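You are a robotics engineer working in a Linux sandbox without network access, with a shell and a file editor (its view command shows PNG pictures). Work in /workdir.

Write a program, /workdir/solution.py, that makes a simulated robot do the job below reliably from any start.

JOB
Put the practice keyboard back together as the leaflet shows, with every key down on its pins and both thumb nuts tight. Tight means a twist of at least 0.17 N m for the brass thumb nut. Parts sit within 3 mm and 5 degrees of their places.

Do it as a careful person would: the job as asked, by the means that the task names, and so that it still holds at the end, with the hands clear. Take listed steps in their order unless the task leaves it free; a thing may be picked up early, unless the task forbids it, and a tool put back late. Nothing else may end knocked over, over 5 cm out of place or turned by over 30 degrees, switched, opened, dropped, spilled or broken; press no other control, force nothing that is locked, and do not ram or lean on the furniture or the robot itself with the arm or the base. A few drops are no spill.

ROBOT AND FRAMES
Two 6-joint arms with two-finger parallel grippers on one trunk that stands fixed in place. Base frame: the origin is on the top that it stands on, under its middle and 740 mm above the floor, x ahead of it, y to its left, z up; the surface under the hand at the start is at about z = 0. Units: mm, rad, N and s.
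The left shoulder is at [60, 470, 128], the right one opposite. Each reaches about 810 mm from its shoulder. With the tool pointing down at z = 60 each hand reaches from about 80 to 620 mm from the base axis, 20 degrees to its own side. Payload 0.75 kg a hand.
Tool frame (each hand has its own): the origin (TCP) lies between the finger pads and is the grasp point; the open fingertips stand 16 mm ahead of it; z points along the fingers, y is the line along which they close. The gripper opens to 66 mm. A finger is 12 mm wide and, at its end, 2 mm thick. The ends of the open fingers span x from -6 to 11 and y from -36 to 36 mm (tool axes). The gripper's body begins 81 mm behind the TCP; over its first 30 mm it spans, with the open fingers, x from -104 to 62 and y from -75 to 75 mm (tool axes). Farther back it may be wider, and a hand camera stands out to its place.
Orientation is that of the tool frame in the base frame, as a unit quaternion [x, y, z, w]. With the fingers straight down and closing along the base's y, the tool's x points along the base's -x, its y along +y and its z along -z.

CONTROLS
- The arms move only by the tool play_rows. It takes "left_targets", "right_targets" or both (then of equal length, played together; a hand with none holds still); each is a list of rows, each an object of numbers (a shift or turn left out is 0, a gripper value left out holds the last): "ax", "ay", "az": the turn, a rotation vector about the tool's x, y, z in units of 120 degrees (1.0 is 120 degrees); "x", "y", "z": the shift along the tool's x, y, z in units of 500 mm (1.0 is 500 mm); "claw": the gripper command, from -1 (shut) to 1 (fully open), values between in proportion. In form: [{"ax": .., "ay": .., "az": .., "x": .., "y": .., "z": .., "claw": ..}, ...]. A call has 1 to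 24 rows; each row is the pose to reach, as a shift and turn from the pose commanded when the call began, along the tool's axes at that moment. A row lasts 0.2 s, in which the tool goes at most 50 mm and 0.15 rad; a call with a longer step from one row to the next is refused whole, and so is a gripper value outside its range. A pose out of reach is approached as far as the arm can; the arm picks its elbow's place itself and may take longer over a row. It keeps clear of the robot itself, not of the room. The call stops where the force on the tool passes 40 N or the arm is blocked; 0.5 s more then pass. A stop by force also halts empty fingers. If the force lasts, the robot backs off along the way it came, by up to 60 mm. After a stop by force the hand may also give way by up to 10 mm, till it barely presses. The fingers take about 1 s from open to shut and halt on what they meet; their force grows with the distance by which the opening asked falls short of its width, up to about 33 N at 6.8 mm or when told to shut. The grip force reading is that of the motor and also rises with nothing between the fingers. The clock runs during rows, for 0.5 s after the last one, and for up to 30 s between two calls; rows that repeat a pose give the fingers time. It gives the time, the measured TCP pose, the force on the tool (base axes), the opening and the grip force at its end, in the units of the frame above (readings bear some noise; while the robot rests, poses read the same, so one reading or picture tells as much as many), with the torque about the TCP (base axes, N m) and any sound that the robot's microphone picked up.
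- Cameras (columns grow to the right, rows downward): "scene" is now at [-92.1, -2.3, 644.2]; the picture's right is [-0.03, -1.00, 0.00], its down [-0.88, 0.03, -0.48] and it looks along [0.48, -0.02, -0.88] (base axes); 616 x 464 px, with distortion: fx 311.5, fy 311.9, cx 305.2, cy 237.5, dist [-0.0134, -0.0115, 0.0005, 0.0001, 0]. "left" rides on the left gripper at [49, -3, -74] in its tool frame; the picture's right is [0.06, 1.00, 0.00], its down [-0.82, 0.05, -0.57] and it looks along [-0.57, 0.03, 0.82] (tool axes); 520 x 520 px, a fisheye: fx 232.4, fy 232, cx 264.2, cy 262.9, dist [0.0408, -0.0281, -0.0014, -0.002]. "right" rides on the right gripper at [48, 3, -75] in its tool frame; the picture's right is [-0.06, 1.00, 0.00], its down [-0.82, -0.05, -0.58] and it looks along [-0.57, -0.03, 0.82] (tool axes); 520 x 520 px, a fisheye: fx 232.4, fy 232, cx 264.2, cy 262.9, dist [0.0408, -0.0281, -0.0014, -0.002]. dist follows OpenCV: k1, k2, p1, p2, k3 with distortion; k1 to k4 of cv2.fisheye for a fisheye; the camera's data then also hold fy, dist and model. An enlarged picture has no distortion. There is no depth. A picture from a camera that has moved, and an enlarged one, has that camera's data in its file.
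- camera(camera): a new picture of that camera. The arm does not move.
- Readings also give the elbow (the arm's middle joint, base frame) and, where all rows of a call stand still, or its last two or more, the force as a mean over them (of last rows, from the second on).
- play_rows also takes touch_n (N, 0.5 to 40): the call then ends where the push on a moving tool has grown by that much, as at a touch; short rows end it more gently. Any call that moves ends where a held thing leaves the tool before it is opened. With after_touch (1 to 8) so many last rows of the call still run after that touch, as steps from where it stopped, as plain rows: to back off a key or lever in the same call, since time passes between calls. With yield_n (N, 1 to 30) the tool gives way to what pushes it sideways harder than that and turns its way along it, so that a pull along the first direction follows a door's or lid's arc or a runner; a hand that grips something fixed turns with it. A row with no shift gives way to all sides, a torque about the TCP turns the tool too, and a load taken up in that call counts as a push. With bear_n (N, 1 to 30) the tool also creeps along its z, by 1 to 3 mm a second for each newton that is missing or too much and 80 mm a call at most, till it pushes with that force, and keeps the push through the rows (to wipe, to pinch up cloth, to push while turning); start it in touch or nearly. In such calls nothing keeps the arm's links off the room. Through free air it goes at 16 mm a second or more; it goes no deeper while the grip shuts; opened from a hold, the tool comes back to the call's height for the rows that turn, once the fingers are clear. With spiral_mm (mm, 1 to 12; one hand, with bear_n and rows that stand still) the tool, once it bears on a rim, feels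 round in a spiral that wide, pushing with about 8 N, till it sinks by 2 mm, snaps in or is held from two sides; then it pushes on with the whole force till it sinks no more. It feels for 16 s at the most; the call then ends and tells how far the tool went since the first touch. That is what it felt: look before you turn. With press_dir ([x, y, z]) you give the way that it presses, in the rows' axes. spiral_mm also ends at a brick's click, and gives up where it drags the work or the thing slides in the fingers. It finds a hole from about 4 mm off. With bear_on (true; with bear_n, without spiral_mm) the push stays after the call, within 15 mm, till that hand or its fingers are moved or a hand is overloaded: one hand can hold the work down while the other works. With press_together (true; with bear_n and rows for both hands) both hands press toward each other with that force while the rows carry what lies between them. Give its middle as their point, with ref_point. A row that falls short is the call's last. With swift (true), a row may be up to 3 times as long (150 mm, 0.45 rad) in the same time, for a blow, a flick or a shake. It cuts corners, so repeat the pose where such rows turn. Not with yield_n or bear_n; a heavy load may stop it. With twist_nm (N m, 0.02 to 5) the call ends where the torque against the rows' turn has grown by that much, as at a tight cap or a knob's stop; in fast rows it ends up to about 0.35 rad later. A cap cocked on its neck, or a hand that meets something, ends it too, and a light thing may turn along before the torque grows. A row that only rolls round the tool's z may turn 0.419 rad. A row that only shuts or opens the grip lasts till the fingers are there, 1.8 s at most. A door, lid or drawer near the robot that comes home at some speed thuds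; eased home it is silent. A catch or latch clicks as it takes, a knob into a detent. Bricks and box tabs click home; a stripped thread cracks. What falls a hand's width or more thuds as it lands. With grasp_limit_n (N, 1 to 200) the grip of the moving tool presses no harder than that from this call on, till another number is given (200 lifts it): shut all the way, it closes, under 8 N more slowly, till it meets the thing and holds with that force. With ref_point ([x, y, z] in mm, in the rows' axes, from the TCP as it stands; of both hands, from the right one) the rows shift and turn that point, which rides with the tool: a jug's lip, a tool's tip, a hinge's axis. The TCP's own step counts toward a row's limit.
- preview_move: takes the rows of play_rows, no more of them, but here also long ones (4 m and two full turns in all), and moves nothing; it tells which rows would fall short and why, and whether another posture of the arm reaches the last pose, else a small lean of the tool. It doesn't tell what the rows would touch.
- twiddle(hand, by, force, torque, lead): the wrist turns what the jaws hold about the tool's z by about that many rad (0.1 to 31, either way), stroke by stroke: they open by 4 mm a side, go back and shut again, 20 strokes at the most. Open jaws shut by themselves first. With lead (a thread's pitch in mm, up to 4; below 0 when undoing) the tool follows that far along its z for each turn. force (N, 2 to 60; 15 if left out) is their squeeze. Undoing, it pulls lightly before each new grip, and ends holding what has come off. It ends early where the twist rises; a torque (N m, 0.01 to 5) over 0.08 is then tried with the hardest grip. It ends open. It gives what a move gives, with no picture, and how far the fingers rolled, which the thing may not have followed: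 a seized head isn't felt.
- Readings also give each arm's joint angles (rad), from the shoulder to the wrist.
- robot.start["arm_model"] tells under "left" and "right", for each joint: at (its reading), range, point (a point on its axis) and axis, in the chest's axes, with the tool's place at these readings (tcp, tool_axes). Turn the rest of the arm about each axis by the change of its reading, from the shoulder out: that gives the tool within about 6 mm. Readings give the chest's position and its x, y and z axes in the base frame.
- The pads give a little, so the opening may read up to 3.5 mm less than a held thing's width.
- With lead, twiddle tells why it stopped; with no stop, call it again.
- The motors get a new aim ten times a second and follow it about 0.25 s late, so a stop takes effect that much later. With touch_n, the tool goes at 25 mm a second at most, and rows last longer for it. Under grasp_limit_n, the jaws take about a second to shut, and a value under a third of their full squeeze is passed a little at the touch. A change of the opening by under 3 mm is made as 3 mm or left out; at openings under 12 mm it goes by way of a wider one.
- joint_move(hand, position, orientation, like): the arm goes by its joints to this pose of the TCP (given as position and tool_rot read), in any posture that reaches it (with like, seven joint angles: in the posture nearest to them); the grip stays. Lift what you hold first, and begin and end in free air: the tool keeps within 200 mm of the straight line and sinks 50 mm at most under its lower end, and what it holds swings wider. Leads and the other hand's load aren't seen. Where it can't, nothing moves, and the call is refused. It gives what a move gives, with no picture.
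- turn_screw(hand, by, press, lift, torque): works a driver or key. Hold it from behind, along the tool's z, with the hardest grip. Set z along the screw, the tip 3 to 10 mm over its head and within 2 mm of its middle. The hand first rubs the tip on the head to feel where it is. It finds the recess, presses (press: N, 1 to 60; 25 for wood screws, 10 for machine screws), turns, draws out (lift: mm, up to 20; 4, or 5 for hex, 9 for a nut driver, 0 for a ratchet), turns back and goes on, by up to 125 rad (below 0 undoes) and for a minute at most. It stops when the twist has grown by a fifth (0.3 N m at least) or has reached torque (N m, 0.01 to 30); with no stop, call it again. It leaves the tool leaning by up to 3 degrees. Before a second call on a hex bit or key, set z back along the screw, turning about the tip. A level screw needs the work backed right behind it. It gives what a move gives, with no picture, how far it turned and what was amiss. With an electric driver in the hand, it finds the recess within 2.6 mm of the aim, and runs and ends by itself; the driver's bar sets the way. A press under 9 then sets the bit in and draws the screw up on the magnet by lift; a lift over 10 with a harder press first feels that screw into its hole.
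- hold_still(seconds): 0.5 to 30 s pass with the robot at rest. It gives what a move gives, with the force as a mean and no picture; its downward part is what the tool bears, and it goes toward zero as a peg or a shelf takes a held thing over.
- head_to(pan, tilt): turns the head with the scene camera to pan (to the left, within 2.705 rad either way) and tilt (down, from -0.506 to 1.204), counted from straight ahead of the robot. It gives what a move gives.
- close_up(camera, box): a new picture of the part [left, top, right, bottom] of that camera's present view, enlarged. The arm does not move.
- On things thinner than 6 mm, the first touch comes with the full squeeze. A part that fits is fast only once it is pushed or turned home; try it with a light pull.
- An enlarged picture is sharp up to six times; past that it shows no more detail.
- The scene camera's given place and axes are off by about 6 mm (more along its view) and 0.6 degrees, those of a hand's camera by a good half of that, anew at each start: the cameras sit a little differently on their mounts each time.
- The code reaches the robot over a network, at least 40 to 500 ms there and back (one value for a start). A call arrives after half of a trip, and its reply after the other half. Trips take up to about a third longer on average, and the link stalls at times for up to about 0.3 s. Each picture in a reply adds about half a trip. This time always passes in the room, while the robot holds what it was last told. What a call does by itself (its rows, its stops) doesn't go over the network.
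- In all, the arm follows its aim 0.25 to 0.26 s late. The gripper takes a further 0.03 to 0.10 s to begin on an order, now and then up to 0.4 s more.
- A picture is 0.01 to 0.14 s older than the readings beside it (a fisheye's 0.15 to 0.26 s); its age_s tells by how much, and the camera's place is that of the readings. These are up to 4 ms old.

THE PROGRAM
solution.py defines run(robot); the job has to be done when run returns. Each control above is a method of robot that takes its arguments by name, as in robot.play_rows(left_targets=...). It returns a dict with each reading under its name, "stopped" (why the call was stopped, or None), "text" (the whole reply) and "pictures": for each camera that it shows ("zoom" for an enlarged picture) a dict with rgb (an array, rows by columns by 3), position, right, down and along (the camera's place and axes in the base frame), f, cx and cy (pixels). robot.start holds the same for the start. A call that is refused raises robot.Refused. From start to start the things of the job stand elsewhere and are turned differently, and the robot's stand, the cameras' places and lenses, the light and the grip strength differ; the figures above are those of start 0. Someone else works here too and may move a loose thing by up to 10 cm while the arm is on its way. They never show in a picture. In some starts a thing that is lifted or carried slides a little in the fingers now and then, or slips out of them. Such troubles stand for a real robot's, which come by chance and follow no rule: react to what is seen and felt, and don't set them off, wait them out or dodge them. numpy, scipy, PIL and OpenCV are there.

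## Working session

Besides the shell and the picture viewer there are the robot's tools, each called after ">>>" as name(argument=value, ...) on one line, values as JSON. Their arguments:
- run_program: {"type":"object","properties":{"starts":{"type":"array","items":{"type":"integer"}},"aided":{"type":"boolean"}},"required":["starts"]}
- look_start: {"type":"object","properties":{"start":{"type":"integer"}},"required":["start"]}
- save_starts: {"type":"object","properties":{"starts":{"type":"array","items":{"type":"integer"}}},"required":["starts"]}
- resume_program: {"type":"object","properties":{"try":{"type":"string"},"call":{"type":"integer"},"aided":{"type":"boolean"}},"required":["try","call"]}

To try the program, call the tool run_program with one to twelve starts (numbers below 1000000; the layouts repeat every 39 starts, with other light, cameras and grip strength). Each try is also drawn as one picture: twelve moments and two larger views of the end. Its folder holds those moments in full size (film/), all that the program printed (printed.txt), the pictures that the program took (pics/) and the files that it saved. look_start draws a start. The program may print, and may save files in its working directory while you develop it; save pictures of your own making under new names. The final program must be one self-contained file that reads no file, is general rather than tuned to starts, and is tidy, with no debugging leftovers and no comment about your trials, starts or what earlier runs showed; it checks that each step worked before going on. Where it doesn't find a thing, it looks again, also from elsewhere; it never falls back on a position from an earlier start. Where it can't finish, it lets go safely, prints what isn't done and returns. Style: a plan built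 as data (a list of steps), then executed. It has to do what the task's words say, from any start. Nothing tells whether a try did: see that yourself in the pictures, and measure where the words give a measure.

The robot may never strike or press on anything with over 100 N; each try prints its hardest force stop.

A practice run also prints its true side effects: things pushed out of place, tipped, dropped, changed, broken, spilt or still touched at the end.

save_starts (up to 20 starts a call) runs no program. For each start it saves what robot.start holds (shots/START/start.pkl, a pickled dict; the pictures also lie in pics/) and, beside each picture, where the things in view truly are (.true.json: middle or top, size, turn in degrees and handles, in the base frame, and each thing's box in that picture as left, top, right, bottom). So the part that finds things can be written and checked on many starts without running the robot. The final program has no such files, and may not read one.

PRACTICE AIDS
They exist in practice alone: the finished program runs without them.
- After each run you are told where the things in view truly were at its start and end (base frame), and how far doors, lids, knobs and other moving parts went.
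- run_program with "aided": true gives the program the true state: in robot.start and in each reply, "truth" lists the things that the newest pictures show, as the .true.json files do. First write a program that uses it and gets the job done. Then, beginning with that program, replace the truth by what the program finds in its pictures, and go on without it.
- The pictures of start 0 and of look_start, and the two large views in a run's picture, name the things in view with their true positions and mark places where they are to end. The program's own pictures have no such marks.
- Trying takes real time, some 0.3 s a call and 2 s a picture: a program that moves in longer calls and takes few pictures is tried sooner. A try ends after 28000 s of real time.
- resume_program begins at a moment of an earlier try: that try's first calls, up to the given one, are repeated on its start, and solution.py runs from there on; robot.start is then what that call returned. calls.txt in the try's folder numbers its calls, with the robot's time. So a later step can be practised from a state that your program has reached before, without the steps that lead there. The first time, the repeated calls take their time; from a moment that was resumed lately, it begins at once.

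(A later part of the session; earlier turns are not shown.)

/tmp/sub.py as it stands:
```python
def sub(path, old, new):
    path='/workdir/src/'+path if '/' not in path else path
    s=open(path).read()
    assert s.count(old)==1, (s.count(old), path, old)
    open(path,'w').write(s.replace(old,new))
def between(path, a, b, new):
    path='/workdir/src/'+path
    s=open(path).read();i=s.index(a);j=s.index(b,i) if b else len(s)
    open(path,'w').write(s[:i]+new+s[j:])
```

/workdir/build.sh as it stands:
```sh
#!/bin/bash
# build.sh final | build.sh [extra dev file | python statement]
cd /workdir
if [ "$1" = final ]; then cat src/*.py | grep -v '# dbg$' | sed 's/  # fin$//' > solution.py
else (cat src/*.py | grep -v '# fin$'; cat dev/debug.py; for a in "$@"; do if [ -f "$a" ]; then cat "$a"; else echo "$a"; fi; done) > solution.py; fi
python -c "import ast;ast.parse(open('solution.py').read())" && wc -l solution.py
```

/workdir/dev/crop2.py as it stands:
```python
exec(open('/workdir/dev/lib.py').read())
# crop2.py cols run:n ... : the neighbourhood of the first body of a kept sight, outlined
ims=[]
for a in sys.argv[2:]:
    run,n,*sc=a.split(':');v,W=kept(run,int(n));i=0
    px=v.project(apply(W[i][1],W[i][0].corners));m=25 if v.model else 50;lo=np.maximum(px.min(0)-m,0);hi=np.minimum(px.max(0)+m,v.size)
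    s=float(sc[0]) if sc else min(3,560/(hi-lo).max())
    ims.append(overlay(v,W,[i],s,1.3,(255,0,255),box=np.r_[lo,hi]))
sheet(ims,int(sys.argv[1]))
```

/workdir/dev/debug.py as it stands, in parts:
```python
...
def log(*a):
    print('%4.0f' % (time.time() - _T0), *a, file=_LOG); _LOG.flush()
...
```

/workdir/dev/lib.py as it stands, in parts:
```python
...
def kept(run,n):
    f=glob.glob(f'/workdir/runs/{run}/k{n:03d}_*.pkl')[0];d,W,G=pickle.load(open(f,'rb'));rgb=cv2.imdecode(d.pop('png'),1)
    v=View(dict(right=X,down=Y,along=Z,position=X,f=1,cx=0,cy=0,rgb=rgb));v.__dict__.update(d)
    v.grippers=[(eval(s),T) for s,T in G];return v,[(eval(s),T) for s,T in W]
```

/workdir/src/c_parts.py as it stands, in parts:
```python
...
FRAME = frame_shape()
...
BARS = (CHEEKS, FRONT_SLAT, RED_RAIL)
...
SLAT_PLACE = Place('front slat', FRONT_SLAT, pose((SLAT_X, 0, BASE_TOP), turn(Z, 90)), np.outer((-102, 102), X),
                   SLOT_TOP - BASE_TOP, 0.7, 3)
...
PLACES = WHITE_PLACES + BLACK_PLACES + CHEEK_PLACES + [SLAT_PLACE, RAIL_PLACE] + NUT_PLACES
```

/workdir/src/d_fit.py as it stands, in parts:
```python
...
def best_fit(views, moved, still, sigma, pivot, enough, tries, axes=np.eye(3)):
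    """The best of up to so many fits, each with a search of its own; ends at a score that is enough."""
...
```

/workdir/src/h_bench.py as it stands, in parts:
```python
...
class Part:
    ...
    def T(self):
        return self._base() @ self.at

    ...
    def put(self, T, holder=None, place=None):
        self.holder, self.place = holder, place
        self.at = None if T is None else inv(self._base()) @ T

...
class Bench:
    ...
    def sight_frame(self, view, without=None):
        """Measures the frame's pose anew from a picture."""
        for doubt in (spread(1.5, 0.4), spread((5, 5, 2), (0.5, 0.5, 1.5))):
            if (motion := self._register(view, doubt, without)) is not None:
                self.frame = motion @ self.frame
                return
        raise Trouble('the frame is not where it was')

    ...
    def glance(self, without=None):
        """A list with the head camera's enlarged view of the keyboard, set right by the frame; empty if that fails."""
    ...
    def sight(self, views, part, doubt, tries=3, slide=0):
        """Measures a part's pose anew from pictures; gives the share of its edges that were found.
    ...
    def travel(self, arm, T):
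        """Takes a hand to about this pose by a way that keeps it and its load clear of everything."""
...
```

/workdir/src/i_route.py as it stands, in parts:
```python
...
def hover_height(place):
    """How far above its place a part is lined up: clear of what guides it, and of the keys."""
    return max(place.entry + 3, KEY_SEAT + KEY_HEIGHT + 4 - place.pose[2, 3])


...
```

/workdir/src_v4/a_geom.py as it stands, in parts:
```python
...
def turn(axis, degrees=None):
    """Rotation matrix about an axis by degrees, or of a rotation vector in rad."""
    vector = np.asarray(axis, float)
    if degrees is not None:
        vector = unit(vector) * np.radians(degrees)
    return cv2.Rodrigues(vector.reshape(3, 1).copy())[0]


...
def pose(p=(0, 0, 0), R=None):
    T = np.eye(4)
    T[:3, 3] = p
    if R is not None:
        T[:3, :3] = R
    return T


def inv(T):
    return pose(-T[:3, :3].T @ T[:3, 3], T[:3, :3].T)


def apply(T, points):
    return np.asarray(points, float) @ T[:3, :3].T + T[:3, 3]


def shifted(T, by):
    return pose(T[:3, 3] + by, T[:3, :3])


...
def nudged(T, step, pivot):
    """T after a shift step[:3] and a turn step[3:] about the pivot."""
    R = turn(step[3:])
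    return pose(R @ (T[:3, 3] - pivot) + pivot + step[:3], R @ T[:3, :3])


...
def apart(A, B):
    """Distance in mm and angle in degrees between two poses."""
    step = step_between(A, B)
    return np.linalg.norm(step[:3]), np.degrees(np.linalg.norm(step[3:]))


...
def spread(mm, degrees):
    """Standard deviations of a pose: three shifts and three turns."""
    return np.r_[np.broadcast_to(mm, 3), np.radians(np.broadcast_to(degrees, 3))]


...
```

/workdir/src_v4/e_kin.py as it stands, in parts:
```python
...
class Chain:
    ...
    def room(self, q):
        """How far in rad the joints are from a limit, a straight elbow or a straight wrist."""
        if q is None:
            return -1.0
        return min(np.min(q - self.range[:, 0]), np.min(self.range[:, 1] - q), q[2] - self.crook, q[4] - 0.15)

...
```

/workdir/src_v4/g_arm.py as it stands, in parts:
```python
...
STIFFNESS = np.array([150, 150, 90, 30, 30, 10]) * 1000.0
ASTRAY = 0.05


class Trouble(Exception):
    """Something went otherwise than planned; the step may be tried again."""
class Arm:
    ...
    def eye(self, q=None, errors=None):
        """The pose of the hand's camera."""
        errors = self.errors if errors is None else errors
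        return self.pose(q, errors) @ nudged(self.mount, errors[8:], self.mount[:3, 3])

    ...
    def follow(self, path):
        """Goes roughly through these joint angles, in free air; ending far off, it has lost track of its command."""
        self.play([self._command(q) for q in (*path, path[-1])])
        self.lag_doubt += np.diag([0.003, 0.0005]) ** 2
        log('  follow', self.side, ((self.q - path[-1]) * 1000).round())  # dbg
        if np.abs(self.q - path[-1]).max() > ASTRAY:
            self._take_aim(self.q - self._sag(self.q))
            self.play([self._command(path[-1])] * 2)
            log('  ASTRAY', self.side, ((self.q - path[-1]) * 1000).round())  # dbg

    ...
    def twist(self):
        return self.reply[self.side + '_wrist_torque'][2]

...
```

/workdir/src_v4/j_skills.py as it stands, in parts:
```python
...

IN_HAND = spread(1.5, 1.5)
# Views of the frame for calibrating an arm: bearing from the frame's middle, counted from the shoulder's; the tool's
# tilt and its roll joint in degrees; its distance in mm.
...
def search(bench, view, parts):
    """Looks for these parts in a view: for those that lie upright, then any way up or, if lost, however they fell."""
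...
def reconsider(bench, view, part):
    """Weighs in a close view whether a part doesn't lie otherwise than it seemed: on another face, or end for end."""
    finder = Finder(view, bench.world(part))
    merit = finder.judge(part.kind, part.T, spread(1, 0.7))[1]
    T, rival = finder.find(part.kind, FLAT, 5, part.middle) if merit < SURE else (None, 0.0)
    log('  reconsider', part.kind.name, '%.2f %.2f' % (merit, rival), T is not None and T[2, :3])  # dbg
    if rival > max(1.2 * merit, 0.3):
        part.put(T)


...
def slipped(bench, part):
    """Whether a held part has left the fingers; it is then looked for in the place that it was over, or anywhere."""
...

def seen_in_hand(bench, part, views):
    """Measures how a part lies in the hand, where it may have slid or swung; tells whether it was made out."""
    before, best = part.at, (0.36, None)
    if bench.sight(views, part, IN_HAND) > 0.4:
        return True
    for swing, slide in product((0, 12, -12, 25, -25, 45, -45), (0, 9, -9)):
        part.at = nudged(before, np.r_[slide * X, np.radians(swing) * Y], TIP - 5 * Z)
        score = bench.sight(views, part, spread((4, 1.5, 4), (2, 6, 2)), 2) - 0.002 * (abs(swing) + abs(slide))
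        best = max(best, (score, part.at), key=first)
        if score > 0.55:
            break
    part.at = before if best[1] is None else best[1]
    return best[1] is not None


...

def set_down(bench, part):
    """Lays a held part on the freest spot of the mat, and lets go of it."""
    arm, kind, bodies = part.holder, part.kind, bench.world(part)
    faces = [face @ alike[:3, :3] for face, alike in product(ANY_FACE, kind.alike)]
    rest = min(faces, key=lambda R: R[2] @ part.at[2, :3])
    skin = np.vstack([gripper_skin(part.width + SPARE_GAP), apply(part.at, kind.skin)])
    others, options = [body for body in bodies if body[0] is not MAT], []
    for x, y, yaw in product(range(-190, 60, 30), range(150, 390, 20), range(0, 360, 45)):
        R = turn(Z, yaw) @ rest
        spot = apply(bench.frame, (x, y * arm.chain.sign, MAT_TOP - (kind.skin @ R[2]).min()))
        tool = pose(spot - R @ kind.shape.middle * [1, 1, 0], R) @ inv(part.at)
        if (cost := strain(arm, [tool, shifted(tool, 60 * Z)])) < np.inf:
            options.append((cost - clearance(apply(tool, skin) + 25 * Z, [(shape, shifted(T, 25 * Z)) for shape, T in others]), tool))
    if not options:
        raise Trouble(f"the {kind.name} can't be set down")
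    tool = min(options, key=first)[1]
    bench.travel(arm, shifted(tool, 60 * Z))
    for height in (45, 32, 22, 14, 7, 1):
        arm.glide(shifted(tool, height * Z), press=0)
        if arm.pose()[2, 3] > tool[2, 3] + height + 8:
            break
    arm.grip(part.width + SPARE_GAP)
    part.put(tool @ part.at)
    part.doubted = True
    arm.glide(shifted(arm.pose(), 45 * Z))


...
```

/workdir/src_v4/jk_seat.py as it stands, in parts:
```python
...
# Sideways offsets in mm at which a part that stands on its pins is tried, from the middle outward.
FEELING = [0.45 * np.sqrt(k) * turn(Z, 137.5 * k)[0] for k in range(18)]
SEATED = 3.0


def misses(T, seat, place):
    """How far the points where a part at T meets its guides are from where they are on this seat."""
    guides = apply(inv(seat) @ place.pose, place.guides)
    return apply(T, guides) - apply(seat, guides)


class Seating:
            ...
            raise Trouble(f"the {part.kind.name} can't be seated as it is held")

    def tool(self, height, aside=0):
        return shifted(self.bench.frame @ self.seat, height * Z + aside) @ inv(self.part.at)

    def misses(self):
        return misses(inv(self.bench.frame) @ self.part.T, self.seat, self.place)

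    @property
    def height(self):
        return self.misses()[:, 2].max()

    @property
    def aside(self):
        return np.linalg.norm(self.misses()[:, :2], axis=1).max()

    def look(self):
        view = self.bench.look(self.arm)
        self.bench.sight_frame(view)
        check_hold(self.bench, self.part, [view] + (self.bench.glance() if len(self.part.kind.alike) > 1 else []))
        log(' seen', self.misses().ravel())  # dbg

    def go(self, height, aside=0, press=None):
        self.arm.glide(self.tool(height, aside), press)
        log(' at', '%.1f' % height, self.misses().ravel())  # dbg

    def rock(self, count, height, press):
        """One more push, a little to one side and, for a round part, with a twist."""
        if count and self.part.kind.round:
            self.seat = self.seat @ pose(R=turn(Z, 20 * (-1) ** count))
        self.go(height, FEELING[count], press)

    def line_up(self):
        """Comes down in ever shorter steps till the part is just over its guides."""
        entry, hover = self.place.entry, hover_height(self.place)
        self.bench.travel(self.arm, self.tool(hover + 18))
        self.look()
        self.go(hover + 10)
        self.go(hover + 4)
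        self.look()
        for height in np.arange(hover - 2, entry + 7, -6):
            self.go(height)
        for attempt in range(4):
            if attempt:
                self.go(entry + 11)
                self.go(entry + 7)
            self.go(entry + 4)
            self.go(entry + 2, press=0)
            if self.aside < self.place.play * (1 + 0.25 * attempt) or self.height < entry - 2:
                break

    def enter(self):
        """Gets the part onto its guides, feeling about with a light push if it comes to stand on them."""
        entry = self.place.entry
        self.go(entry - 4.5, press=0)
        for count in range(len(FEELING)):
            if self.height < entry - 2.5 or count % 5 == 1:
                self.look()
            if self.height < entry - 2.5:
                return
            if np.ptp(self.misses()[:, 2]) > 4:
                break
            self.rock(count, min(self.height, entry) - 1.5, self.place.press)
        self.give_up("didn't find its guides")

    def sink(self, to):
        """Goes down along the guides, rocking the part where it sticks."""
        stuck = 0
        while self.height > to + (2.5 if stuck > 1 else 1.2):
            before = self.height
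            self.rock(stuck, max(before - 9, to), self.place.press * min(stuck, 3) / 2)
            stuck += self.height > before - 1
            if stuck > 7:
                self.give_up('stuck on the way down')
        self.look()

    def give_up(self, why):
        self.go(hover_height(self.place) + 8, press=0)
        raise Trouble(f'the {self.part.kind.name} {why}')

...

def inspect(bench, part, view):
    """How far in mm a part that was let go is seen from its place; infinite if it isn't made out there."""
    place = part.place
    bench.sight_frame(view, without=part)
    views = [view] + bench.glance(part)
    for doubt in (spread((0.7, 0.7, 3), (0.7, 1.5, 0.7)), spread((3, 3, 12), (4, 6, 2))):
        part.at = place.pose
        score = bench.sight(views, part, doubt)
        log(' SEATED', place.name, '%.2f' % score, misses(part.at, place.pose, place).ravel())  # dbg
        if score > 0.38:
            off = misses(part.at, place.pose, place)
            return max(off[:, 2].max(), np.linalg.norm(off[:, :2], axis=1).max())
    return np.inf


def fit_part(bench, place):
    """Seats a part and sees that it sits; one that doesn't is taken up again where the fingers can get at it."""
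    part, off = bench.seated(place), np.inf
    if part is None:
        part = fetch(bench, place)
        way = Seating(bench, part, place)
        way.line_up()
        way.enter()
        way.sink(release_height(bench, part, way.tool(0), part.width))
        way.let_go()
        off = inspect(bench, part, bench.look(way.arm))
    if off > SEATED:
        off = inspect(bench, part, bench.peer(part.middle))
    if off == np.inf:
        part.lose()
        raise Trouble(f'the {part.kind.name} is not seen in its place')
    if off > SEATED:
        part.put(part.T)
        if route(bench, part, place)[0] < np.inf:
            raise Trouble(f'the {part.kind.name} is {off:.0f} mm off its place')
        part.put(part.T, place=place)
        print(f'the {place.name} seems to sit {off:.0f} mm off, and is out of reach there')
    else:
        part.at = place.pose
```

```bash
cd /workdir; python - <<'P'
exec(open('/tmp/sub.py').read())
sub('j_skills.py',"IN_HAND = spread(1.5, 1.5)\n","IN_HAND, BAR_IN_HAND = spread(1.5, 1.5), spread((2, 0.7, 1.5), (2.5, 2.5, 0.6))\n")
between('j_skills.py','def seen_in_hand(','def set_down','''def seen_in_hand(bench, part, views, slide=0):
    """Measures how a part lies in the hand, where it may have slid or swung; tells whether it was made out."""
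    before, bar = part.at, part.kind in BARS
    best = bench.sight(views, part, BAR_IN_HAND if bar else IN_HAND, slide=slide), part.at
    if best[0] > (0.5 if bar else 0.4):
        return True
    for swing, shift in product((0, 12, -12, 25, -25, 45, -45), (0,) if slide else (0, 9, -9)):
        part.at = nudged(before, np.r_[shift * X, np.radians(swing) * Y], PINCH)
        score = bench.sight(views, part, spread((4, 1.5, 4), (2, 6, 2)), 2, slide and WIDE_SLIDE)
        best = max(best, (score - 0.002 * abs(swing) - 0.004 * abs(shift), part.at), key=first)
        if best[0] > 0.55:
            break
    part.at = best[1] if best[0] > 0.36 else before
    return best[0] > 0.36


def check_hold(bench, part, views, slide=0):
    if slipped(bench, part):
        raise Trouble(f'the {part.kind.name} slipped out of the hand')
    if not seen_in_hand(bench, part, views, slide):
        raise Trouble(f'the {part.kind.name} is not made out in the hand')


''')
sub('j_skills.py',"# Views of the frame for calibrating","WIDE_SLIDE = 12.0\n# Views of the frame for calibrating")
between('jk_seat.py','    def look(self):','    def go(self','''    @property
    def slant(self):
        return np.ptp(self.misses()[:, 2])

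    def look(self, slide=4.0):
        views = [self.bench.look(self.arm)]
        self.bench.sight_frame(views[0])
        if len(self.part.kind.alike) > 1:
            views += self.bench.glance()
        check_hold(self.bench, self.part, views, slide if self.part.kind in BARS and len(views) > 1 else 0)
        log(' seen', self.misses().ravel())  # dbg

''')
between('jk_seat.py','    def rock(self','    def sink(self','''    def rock(self, count, height, press):
        """One more push, a little to one side and, for a round part, with a twist."""
        if count and self.part.kind.round:
            before, self.seat = self.seat, self.seat @ pose(R=turn(Z, 20 * (-1) ** count))
            if min(self.arm.room(self.tool(above)) for above in (0, hover_height(self.place) + 8)) < 0.05:
                self.seat = before
        self.go(height, FEELING[count], press)

    def line_up(self):
        """Comes down in steps till the part is a little over its guides."""
        hover = hover_height(self.place)
        self.bench.travel(self.arm, self.tool(hover + 18))
        self.look(WIDE_SLIDE)
        self.go(hover + 10)
        self.go(hover + 4)
        self.look()
        for height in np.arange(hover - 2, self.place.entry + 7, -6):
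            self.go(height)

    def land(self):
        """Aims at the guides from just over them, again if the arm came out beside, and goes down."""
        entry = self.place.entry
        for attempt in range(4):
            if attempt:
                self.go(entry + 11)
                self.go(entry + 7)
            self.go(entry + 4)
            self.go(entry + 2, press=0)
            if self.aside < self.place.play * (1 + 0.25 * attempt) or self.height < entry - 2:
                break
        self.go(entry - 4.5, press=0)

    def feel(self):
        """Feels about with a light push if the part has come to stand on its guides; tells whether it is on them."""
        entry = self.place.entry
        for count in range(3 if self.part.kind in BARS else 7):
            if count:
                self.rock(count - 1, min(self.height, entry) - 1.5, self.place.press)
            if self.height < entry - 2.5 or count == 1:
                self.look()
                if self.height + 0.3 * self.slant < entry - 2.5 and self.aside < ASIDE:
                    return True
                if self.slant > 4 or self.aside > 2.5:
                    break
        return False

    def enter(self):
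        """Gets the part onto its guides; after a miss it is lifted, looked at and tried a little to one side."""
        middle, entry = self.seat, self.place.entry
        for count, offset in enumerate(FEELING[:12:2]):
            self.seat = shifted(middle, offset)
            if count:
                self.go(entry + 12, press=0)
                log(' PECK', count)  # dbg
            if count or hover_height(self.place) > entry + 4:
                self.go(entry + 7)
                self.look()
            self.land()
            if self.feel():
                return
        self.give_up("didn't find its guides")

''')
sub('jk_seat.py','''                self.give_up('stuck on the way down')
        self.look()
''','''                self.give_up('stuck on the way down')
        self.look()
        if self.height > self.place.entry - 1.5 or self.aside > ASIDE:
            self.give_up('came off its guides')
''')
sub('jk_seat.py',"SEATED = 3.0\n","# How far off in mm a part may seem to be while it is on its guides, and when it sits.\nASIDE, SEATED = 4.0, 3.0\n")
sub('jk_seat.py',"for k in range(18)]","for k in range(12)]")
P
cat > /tmp/t4.py <<'P'
exec(open('/workdir/dev/seq.py').read())
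f=lambda v:' '.join('%5.1f'%x for x in v)
pat=sys.argv[2]
for r in sys.argv[1].split(','):
    run='032_start'+r;L=open(f'runs/{run}/log.txt').read().split('\n');ks=[]
    for i,l in enumerate(L):
        w=l.split()
        if len(w)<2: continue
        if w[1].startswith('[k'): ks.append(int(w[1][2:-1]))
        if w[1]=='SEATED' and re.search(pat,l):
            place=next(p for p in PLACES if p.name in l)
            vs=[kept(run,k) for k in ks[-2:]];W=vs[0][1];views=[v for v,_ in vs]
            frame=next(P for s,P in W if s is FRAME);T=frame@place.pose;sh=place.kind.shape;out=[]
            for doubt in (spread((0.7, 0.7, 3), (0.7, 1.5, 0.7)), spread((3, 3, 12), (4, 6, 2))):
                res=best_fit(views,[(sh,T)],W[1:],doubt,apply(T,sh.middle),0.55 if not out else 0.7,3 if not out else 5)
                out.append('| %.2f '%res.score+f(misses(inv(frame)@res.motion@T,place.pose,place).ravel()))
            print(r,ks[-2],place.name[:12].ljust(12),re.search(r' (\d\.\d\d) ',l)[1],*out)
P
python /tmp/t4.py 124,126,128,131,135,141,149,153 "slat|cheek|rail"
```

```text
124 154 left cheek   0.49 | 0.65   0.2  -0.2  -0.4   0.2  -0.2  -0.3 | 0.68  -3.7  -1.2   3.2  -3.7  -1.9   2.0
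124 212 right cheek  0.81 | 0.88   0.8   0.3   0.9   0.8  -0.2   0.9 | 0.89   1.2   0.7   0.5   1.2   0.2   0.7
124 225 front slat   0.90 | 0.84   1.0   0.3  -0.1   1.2   0.3   0.1 | 0.74  -3.9   0.3  -0.7  -3.6   0.3  -0.7
124 238 red rail     0.79 | 0.79  -0.3   0.4   1.2  -0.5   0.4   0.3 | 0.79  -0.4   0.6   1.1  -0.5   0.6   0.1
126 241 left cheek   0.82 | 0.81  -0.1   0.4  -0.0  -0.1   0.3   0.0 | 0.81  -0.2   0.1  -0.0  -0.2   0.0  -0.0
126 254 right cheek  0.81 | 0.74   0.1   0.2   0.2   0.1   0.4  -0.1 | 0.87   0.1   0.8   0.2   0.1   1.0  -0.2
126 299 front slat   0.48 | 0.57   0.2  -0.6   0.4   2.9  -0.6  -2.3 | 0.58  -0.1  -0.6   2.4   1.2  -0.6   2.0
126 301 front slat   0.57 | 0.57  -0.1  -0.4   0.1   1.9  -0.4  -1.4 | 0.63  -0.1  -1.2   1.6   3.9  -1.3  -3.2
126 314 red rail     0.73 | 0.73  -0.5   0.1   0.8  -0.4   0.1  -0.4 | 0.73  -0.6   0.1   0.8  -0.5   0.1  -0.4
128 195 left cheek   0.88 | 0.91   0.1   0.3  -0.3   0.1   0.3  -0.2 | 0.91   0.1  -0.2  -0.4   0.1  -0.2  -0.3
128 208 right cheek  0.86 | 0.91   0.9  -0.3   0.5   0.9  -0.3   0.5 | 0.92   1.3  -0.2   0.0   1.3  -0.1   0.3
128 264 front slat   0.89 | 0.84   1.0  -0.1  -0.4   1.4  -0.1  -0.0 | 0.84   1.1  -0.1  -0.4   1.6  -0.1  -0.2
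128 287 red rail     0.73 | 0.73  -0.4  -0.8   1.2   0.6  -0.8  -0.2 | 0.74  -0.4  -1.1   1.2   0.5  -1.1  -0.2
131 167 left cheek   0.79 | 0.82   0.2  -0.4  -0.3   0.2  -0.2   0.1 | 0.76  -2.4  -2.0   3.1  -2.4  -2.8   1.9
131 183 right cheek  0.81 | 0.83   0.3   0.3   0.4   0.3   0.2   0.0 | 0.86   0.9   0.7  -0.3   0.9   0.6  -0.4
131 245 front slat   0.88 | 0.86   1.3  -0.1  -0.7   1.4  -0.1  -0.3 | 0.87   1.5  -0.3  -0.9   1.6  -0.3  -0.4
131 260 red rail     0.77 | 0.77  -1.6  -0.7   1.2  -1.0  -0.7   0.3 | 0.77  -1.7  -1.1   1.1  -1.3  -1.1   0.4
135 152 left cheek   0.81 | 0.79   0.2   0.2   0.9   0.2   0.1   1.5 | 0.79   0.4   0.2   0.9   0.4   0.1   1.8
135 165 right cheek  0.75 | 0.76  -0.1  -0.5   1.0  -0.1  -0.3   1.2 | 0.76  -0.2  -0.3   1.0  -0.2  -0.1   1.1
135 215 front slat   0.87 | 0.83   1.5   0.0  -0.5   1.2   0.0   0.2 | 0.71  -3.6  -0.2  -1.1  -3.8  -0.2  -0.5
135 228 red rail     0.74 | 0.76   0.5  -0.2   0.3  -0.4  -0.2   0.3 | 0.73   0.6  -0.5   0.2  -0.5  -0.5   0.4
141 151 left cheek   0.72 | 0.79   0.2   0.2  -0.3   0.2   0.1   0.1 | 0.80   0.6   0.1  -0.6   0.6  -0.1  -0.1
141 167 right cheek  0.82 | 0.84   0.6   0.4   0.7   0.6  -0.2   0.6 | 0.85   0.9   1.0   0.4   0.9   0.4   0.4
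141 225 front slat   0.86 | 0.79   1.2   0.1   0.1   0.8   0.1   1.0 | 0.73  -3.4   0.1  -0.9  -3.8   0.1   0.2
141 240 red rail     0.79 | 0.79  -0.6  -0.3   0.9  -0.7  -0.3   0.7 | 0.79  -0.6  -0.5   0.9  -0.8  -0.5   0.7
149 154 left cheek   0.61 | 0.61   0.5   0.3   0.3   0.5   0.0   0.7 | 0.62   0.7   1.1   0.3   0.7   1.0   0.9
149 167 right cheek  0.82 | 0.93   0.2  -0.8  -0.2   0.2  -0.6  -0.1 | 0.93   0.2  -0.9  -0.3   0.2  -0.7  -0.1
149 180 front slat   0.90 | 0.87   1.6  -0.0  -0.7   0.6  -0.0   0.1 | 0.88   1.8  -1.1  -0.9   0.7  -1.1   0.0
149 193 red rail     0.73 | 0.73   0.9   0.6   0.7   0.9   0.6   0.0 | 0.74   1.0   0.7   0.8   1.1   0.7   0.1
153 158 left cheek   0.72 | 0.70   0.2   0.0   0.0   0.2   0.1   0.1 | 0.70   0.2  -0.1   0.0   0.2   0.1   0.1
153 171 right cheek  0.82 | 0.86   0.0  -0.0   0.2   0.0  -0.3   0.2 | 0.86   0.0   0.2   0.2   0.0  -0.1   0.2
153 188 front slat   0.81 | 0.73   1.5   0.0  -0.5   0.3   0.0   0.6 | 0.71  -3.1  -0.8  -1.2  -4.3  -0.8   0.1
153 223 red rail     0.67 | 0.67  -0.6  -0.3   0.1  -0.6  -0.3   0.1 | 0.68  -0.7   0.9   0.1  -0.7   0.9   0.2
```

```bash
cd /workdir; python - <<'P'
s=open('/tmp/t4.py').read()
s=s[:s.index('            for doubt in')]+'''            res=best_fit(views,[(sh,T)],W[1:],spread((0.7, 0.7, 3), (0.7, 1.5, 0.7)),apply(T,sh.middle),0.55,3);out=['%.2f'%res.score]
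            for end in place.guides:
                best=None
                for aside in (-6,6):
                    far=-2*end
                    Tp=nudged(np.eye(4),np.r_[0,0,0,np.cross(far,[0,aside,place.entry])/(far@far)],end)
                    T2=T@Tp
                    res=best_fit(views,[(sh,T2)],W[1:],spread(1.2,(1,1,0.8)),apply(T2,sh.middle),0.55,2)
                    if best is None or res.score>best[0]: best=res.score,res.motion@T2
                out.append('| %.2f '%best[0]+f(misses(inv(frame)@best[1],place.pose,place).ravel()))
            print(r,ks[-2],place.name[:12].ljust(12),*out)
'''
open('/tmp/t5.py','w').write(s)
P
python /tmp/t5.py 124,126,128,131,135,141,149,153 "slat"; python dev/crop2.py 2 032_start126:299 032_start126:300 032_start126:301 032_start126:302 2>&1 | tail -1
```

```text
124 225 front slat   0.84 | 0.59   1.0   0.5   0.1  -7.3  -0.2  15.1 | 0.56  -6.8   0.6  13.7   1.6  -0.1  -0.5
126 299 front slat   0.55 | 0.69   1.5   0.2  -0.5  -7.0  -0.7  15.9 | 0.52  -7.2   0.7  14.3   1.9   0.0   0.6
126 301 front slat   0.59 | 0.70   1.1   0.1   0.0  -6.9  -0.6  15.5 | 0.55  -7.2   0.7  13.8   1.4   0.2   1.1
128 264 front slat   0.84 | 0.53   1.5   1.1  -1.0  -7.2   0.2  15.0 | 0.56   1.3  -0.9  13.9   0.7  -1.4  -0.2
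131 245 front slat   0.86 | 0.67   1.6   0.8  -1.2  -7.5   0.0  14.7 | 0.65  -8.1   1.0  14.8   1.8   0.1  -0.9
135 215 front slat   0.83 | 0.57   1.1   1.4  -2.2   1.4   0.7  13.9 | 0.56   1.3   0.0  13.2   0.9  -0.5  -1.2
141 225 front slat   0.80 | 0.58   1.2   0.7   0.2  -7.4  -0.1  15.7 | 0.61  -8.3   1.0  16.7   1.4   0.1  -0.1
149 180 front slat   0.86 | 0.67   1.9   0.5  -0.9  -7.8  -0.3  15.0 | 0.64  -6.8   1.2  14.3   1.2   0.5  -1.0
153 188 front slat   0.73 | 0.55   1.9   0.2  -1.1  -7.6  -0.6  14.5 | 0.57  -7.2   0.1  15.0   1.4  -0.8  -1.1
```

```bash
cd /workdir; python - <<'P'
exec(open('/tmp/sub.py').read())
between('jk_seat.py','def inspect(','def fit_part','''def perches(place):
    """Poses in which a bar lies with one end in its place and the other on the rim of its guide."""
    return [place.pose @ nudged(np.eye(4), np.r_[0, 0, 0, np.cross(end, [0, aside, -place.entry]) / (2 * end @ end)], end)
            for end, aside in product(place.guides, (-6, 6))]


def inspect(bench, part, view):
    """How far in mm a part that was let go is seen from its place; infinite if it isn't made out there."""
    place = part.place
    bench.sight_frame(view, without=part)
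    views = [view] + bench.glance(part)

    def seen_from(start, doubt):
        part.at = start
        return bench.sight(views, part, doubt), part.at

    found = [seen_from(place.pose, spread((0.7, 0.7, 3), (0.7, 1.5, 0.7)))]
    if place is SLAT_PLACE:
        found += [seen_from(T, spread(1.2, 1)) for T in perches(place)]
    if found[0][0] < 0.38:
        found.append(seen_from(place.pose, spread((3, 3, 12), (4, 6, 2))))
    score, part.at = max(found, key=first)
    off = misses(part.at, place.pose, place)
    log(' SEATED', place.name, '%.2f' % score, off.ravel(), np.array([s for s, _ in found]))  # dbg
    return max(off[:, 2].max(), np.linalg.norm(off[:, :2], axis=1).max()) if score > 0.38 else np.inf


''')
sub('j_skills.py','''    if rival > max(1.2 * merit, 0.3):
        part.put(T)
''','''    if rival > max(1.2 * merit, 0.3):
        part.put(min((T @ alike for alike in part.kind.alike), key=lambda same: apart(same, part.T)[1]))
''')
sub('g_arm.py',"ASTRAY = 0.05\n","ASTRAY = (25, 5)\n")
sub('g_arm.py',"if np.abs(self.q - path[-1]).max() > ASTRAY:","if np.any(np.array(apart(self.pose(), self.pose(path[-1]))) > ASTRAY):")
sub('g_arm.py',"((self.q - path[-1]) * 1000).round())  # dbg\n        if np.any","((self.q - path[-1]) * 1000).round(), np.array(apart(self.pose(), self.pose(path[-1]))))  # dbg\n        if np.any")
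P
python - <<'P'
exec(open('/workdir/dev/lib.py').read())
for T in perches(SLAT_PLACE): print(misses(T,SLAT_PLACE.pose,SLAT_PLACE).ravel())
P
grep -h "follow" runs/032*/log.txt | python -c "
import sys,numpy as np
A=np.array([[float(x) for x in l[l.index('[')+1:l.index(']')].split()] for l in sys.stdin]);print(len(A),np.percentile(np.abs(A),[50,90,99,100],axis=0))"; grep -c ASTRAY runs/032*/log.txt; ./build.sh "ONLY=[0,1,2,3,4,11,17,18,19,20]"
```

```text
[-0.    0.    0.   -5.99 -0.73 16.18]
[ 0.    0.    0.    5.99 -0.73 16.18]
[-5.99  0.73 16.18  0.    0.    0.  ]
[ 5.99  0.73 16.18  0.    0.    0.  ]
748 [[ 5.    9.    9.    4.    3.    5.  ]
 [13.   17.   17.   11.    9.   13.  ]
 [21.   25.   26.   25.   17.53 30.53]
 [33.   41.   85.   62.   36.   76.  ]]
runs/032_start124/log.txt:1
runs/032_start126/log.txt:0
runs/032_start128/log.txt:0
runs/032_start131/log.txt:0
runs/032_start135/log.txt:0
runs/032_start141/log.txt:2
runs/032_start149/log.txt:0
runs/032_start153/log.txt:1
2360 solution.py
```

```bash
cd /workdir; sed -i 's/^ASTRAY = (25, 5)/ASTRAY = (40, 7)/' src/g_arm.py; ./build.sh
```

```text
2359 solution.py
```

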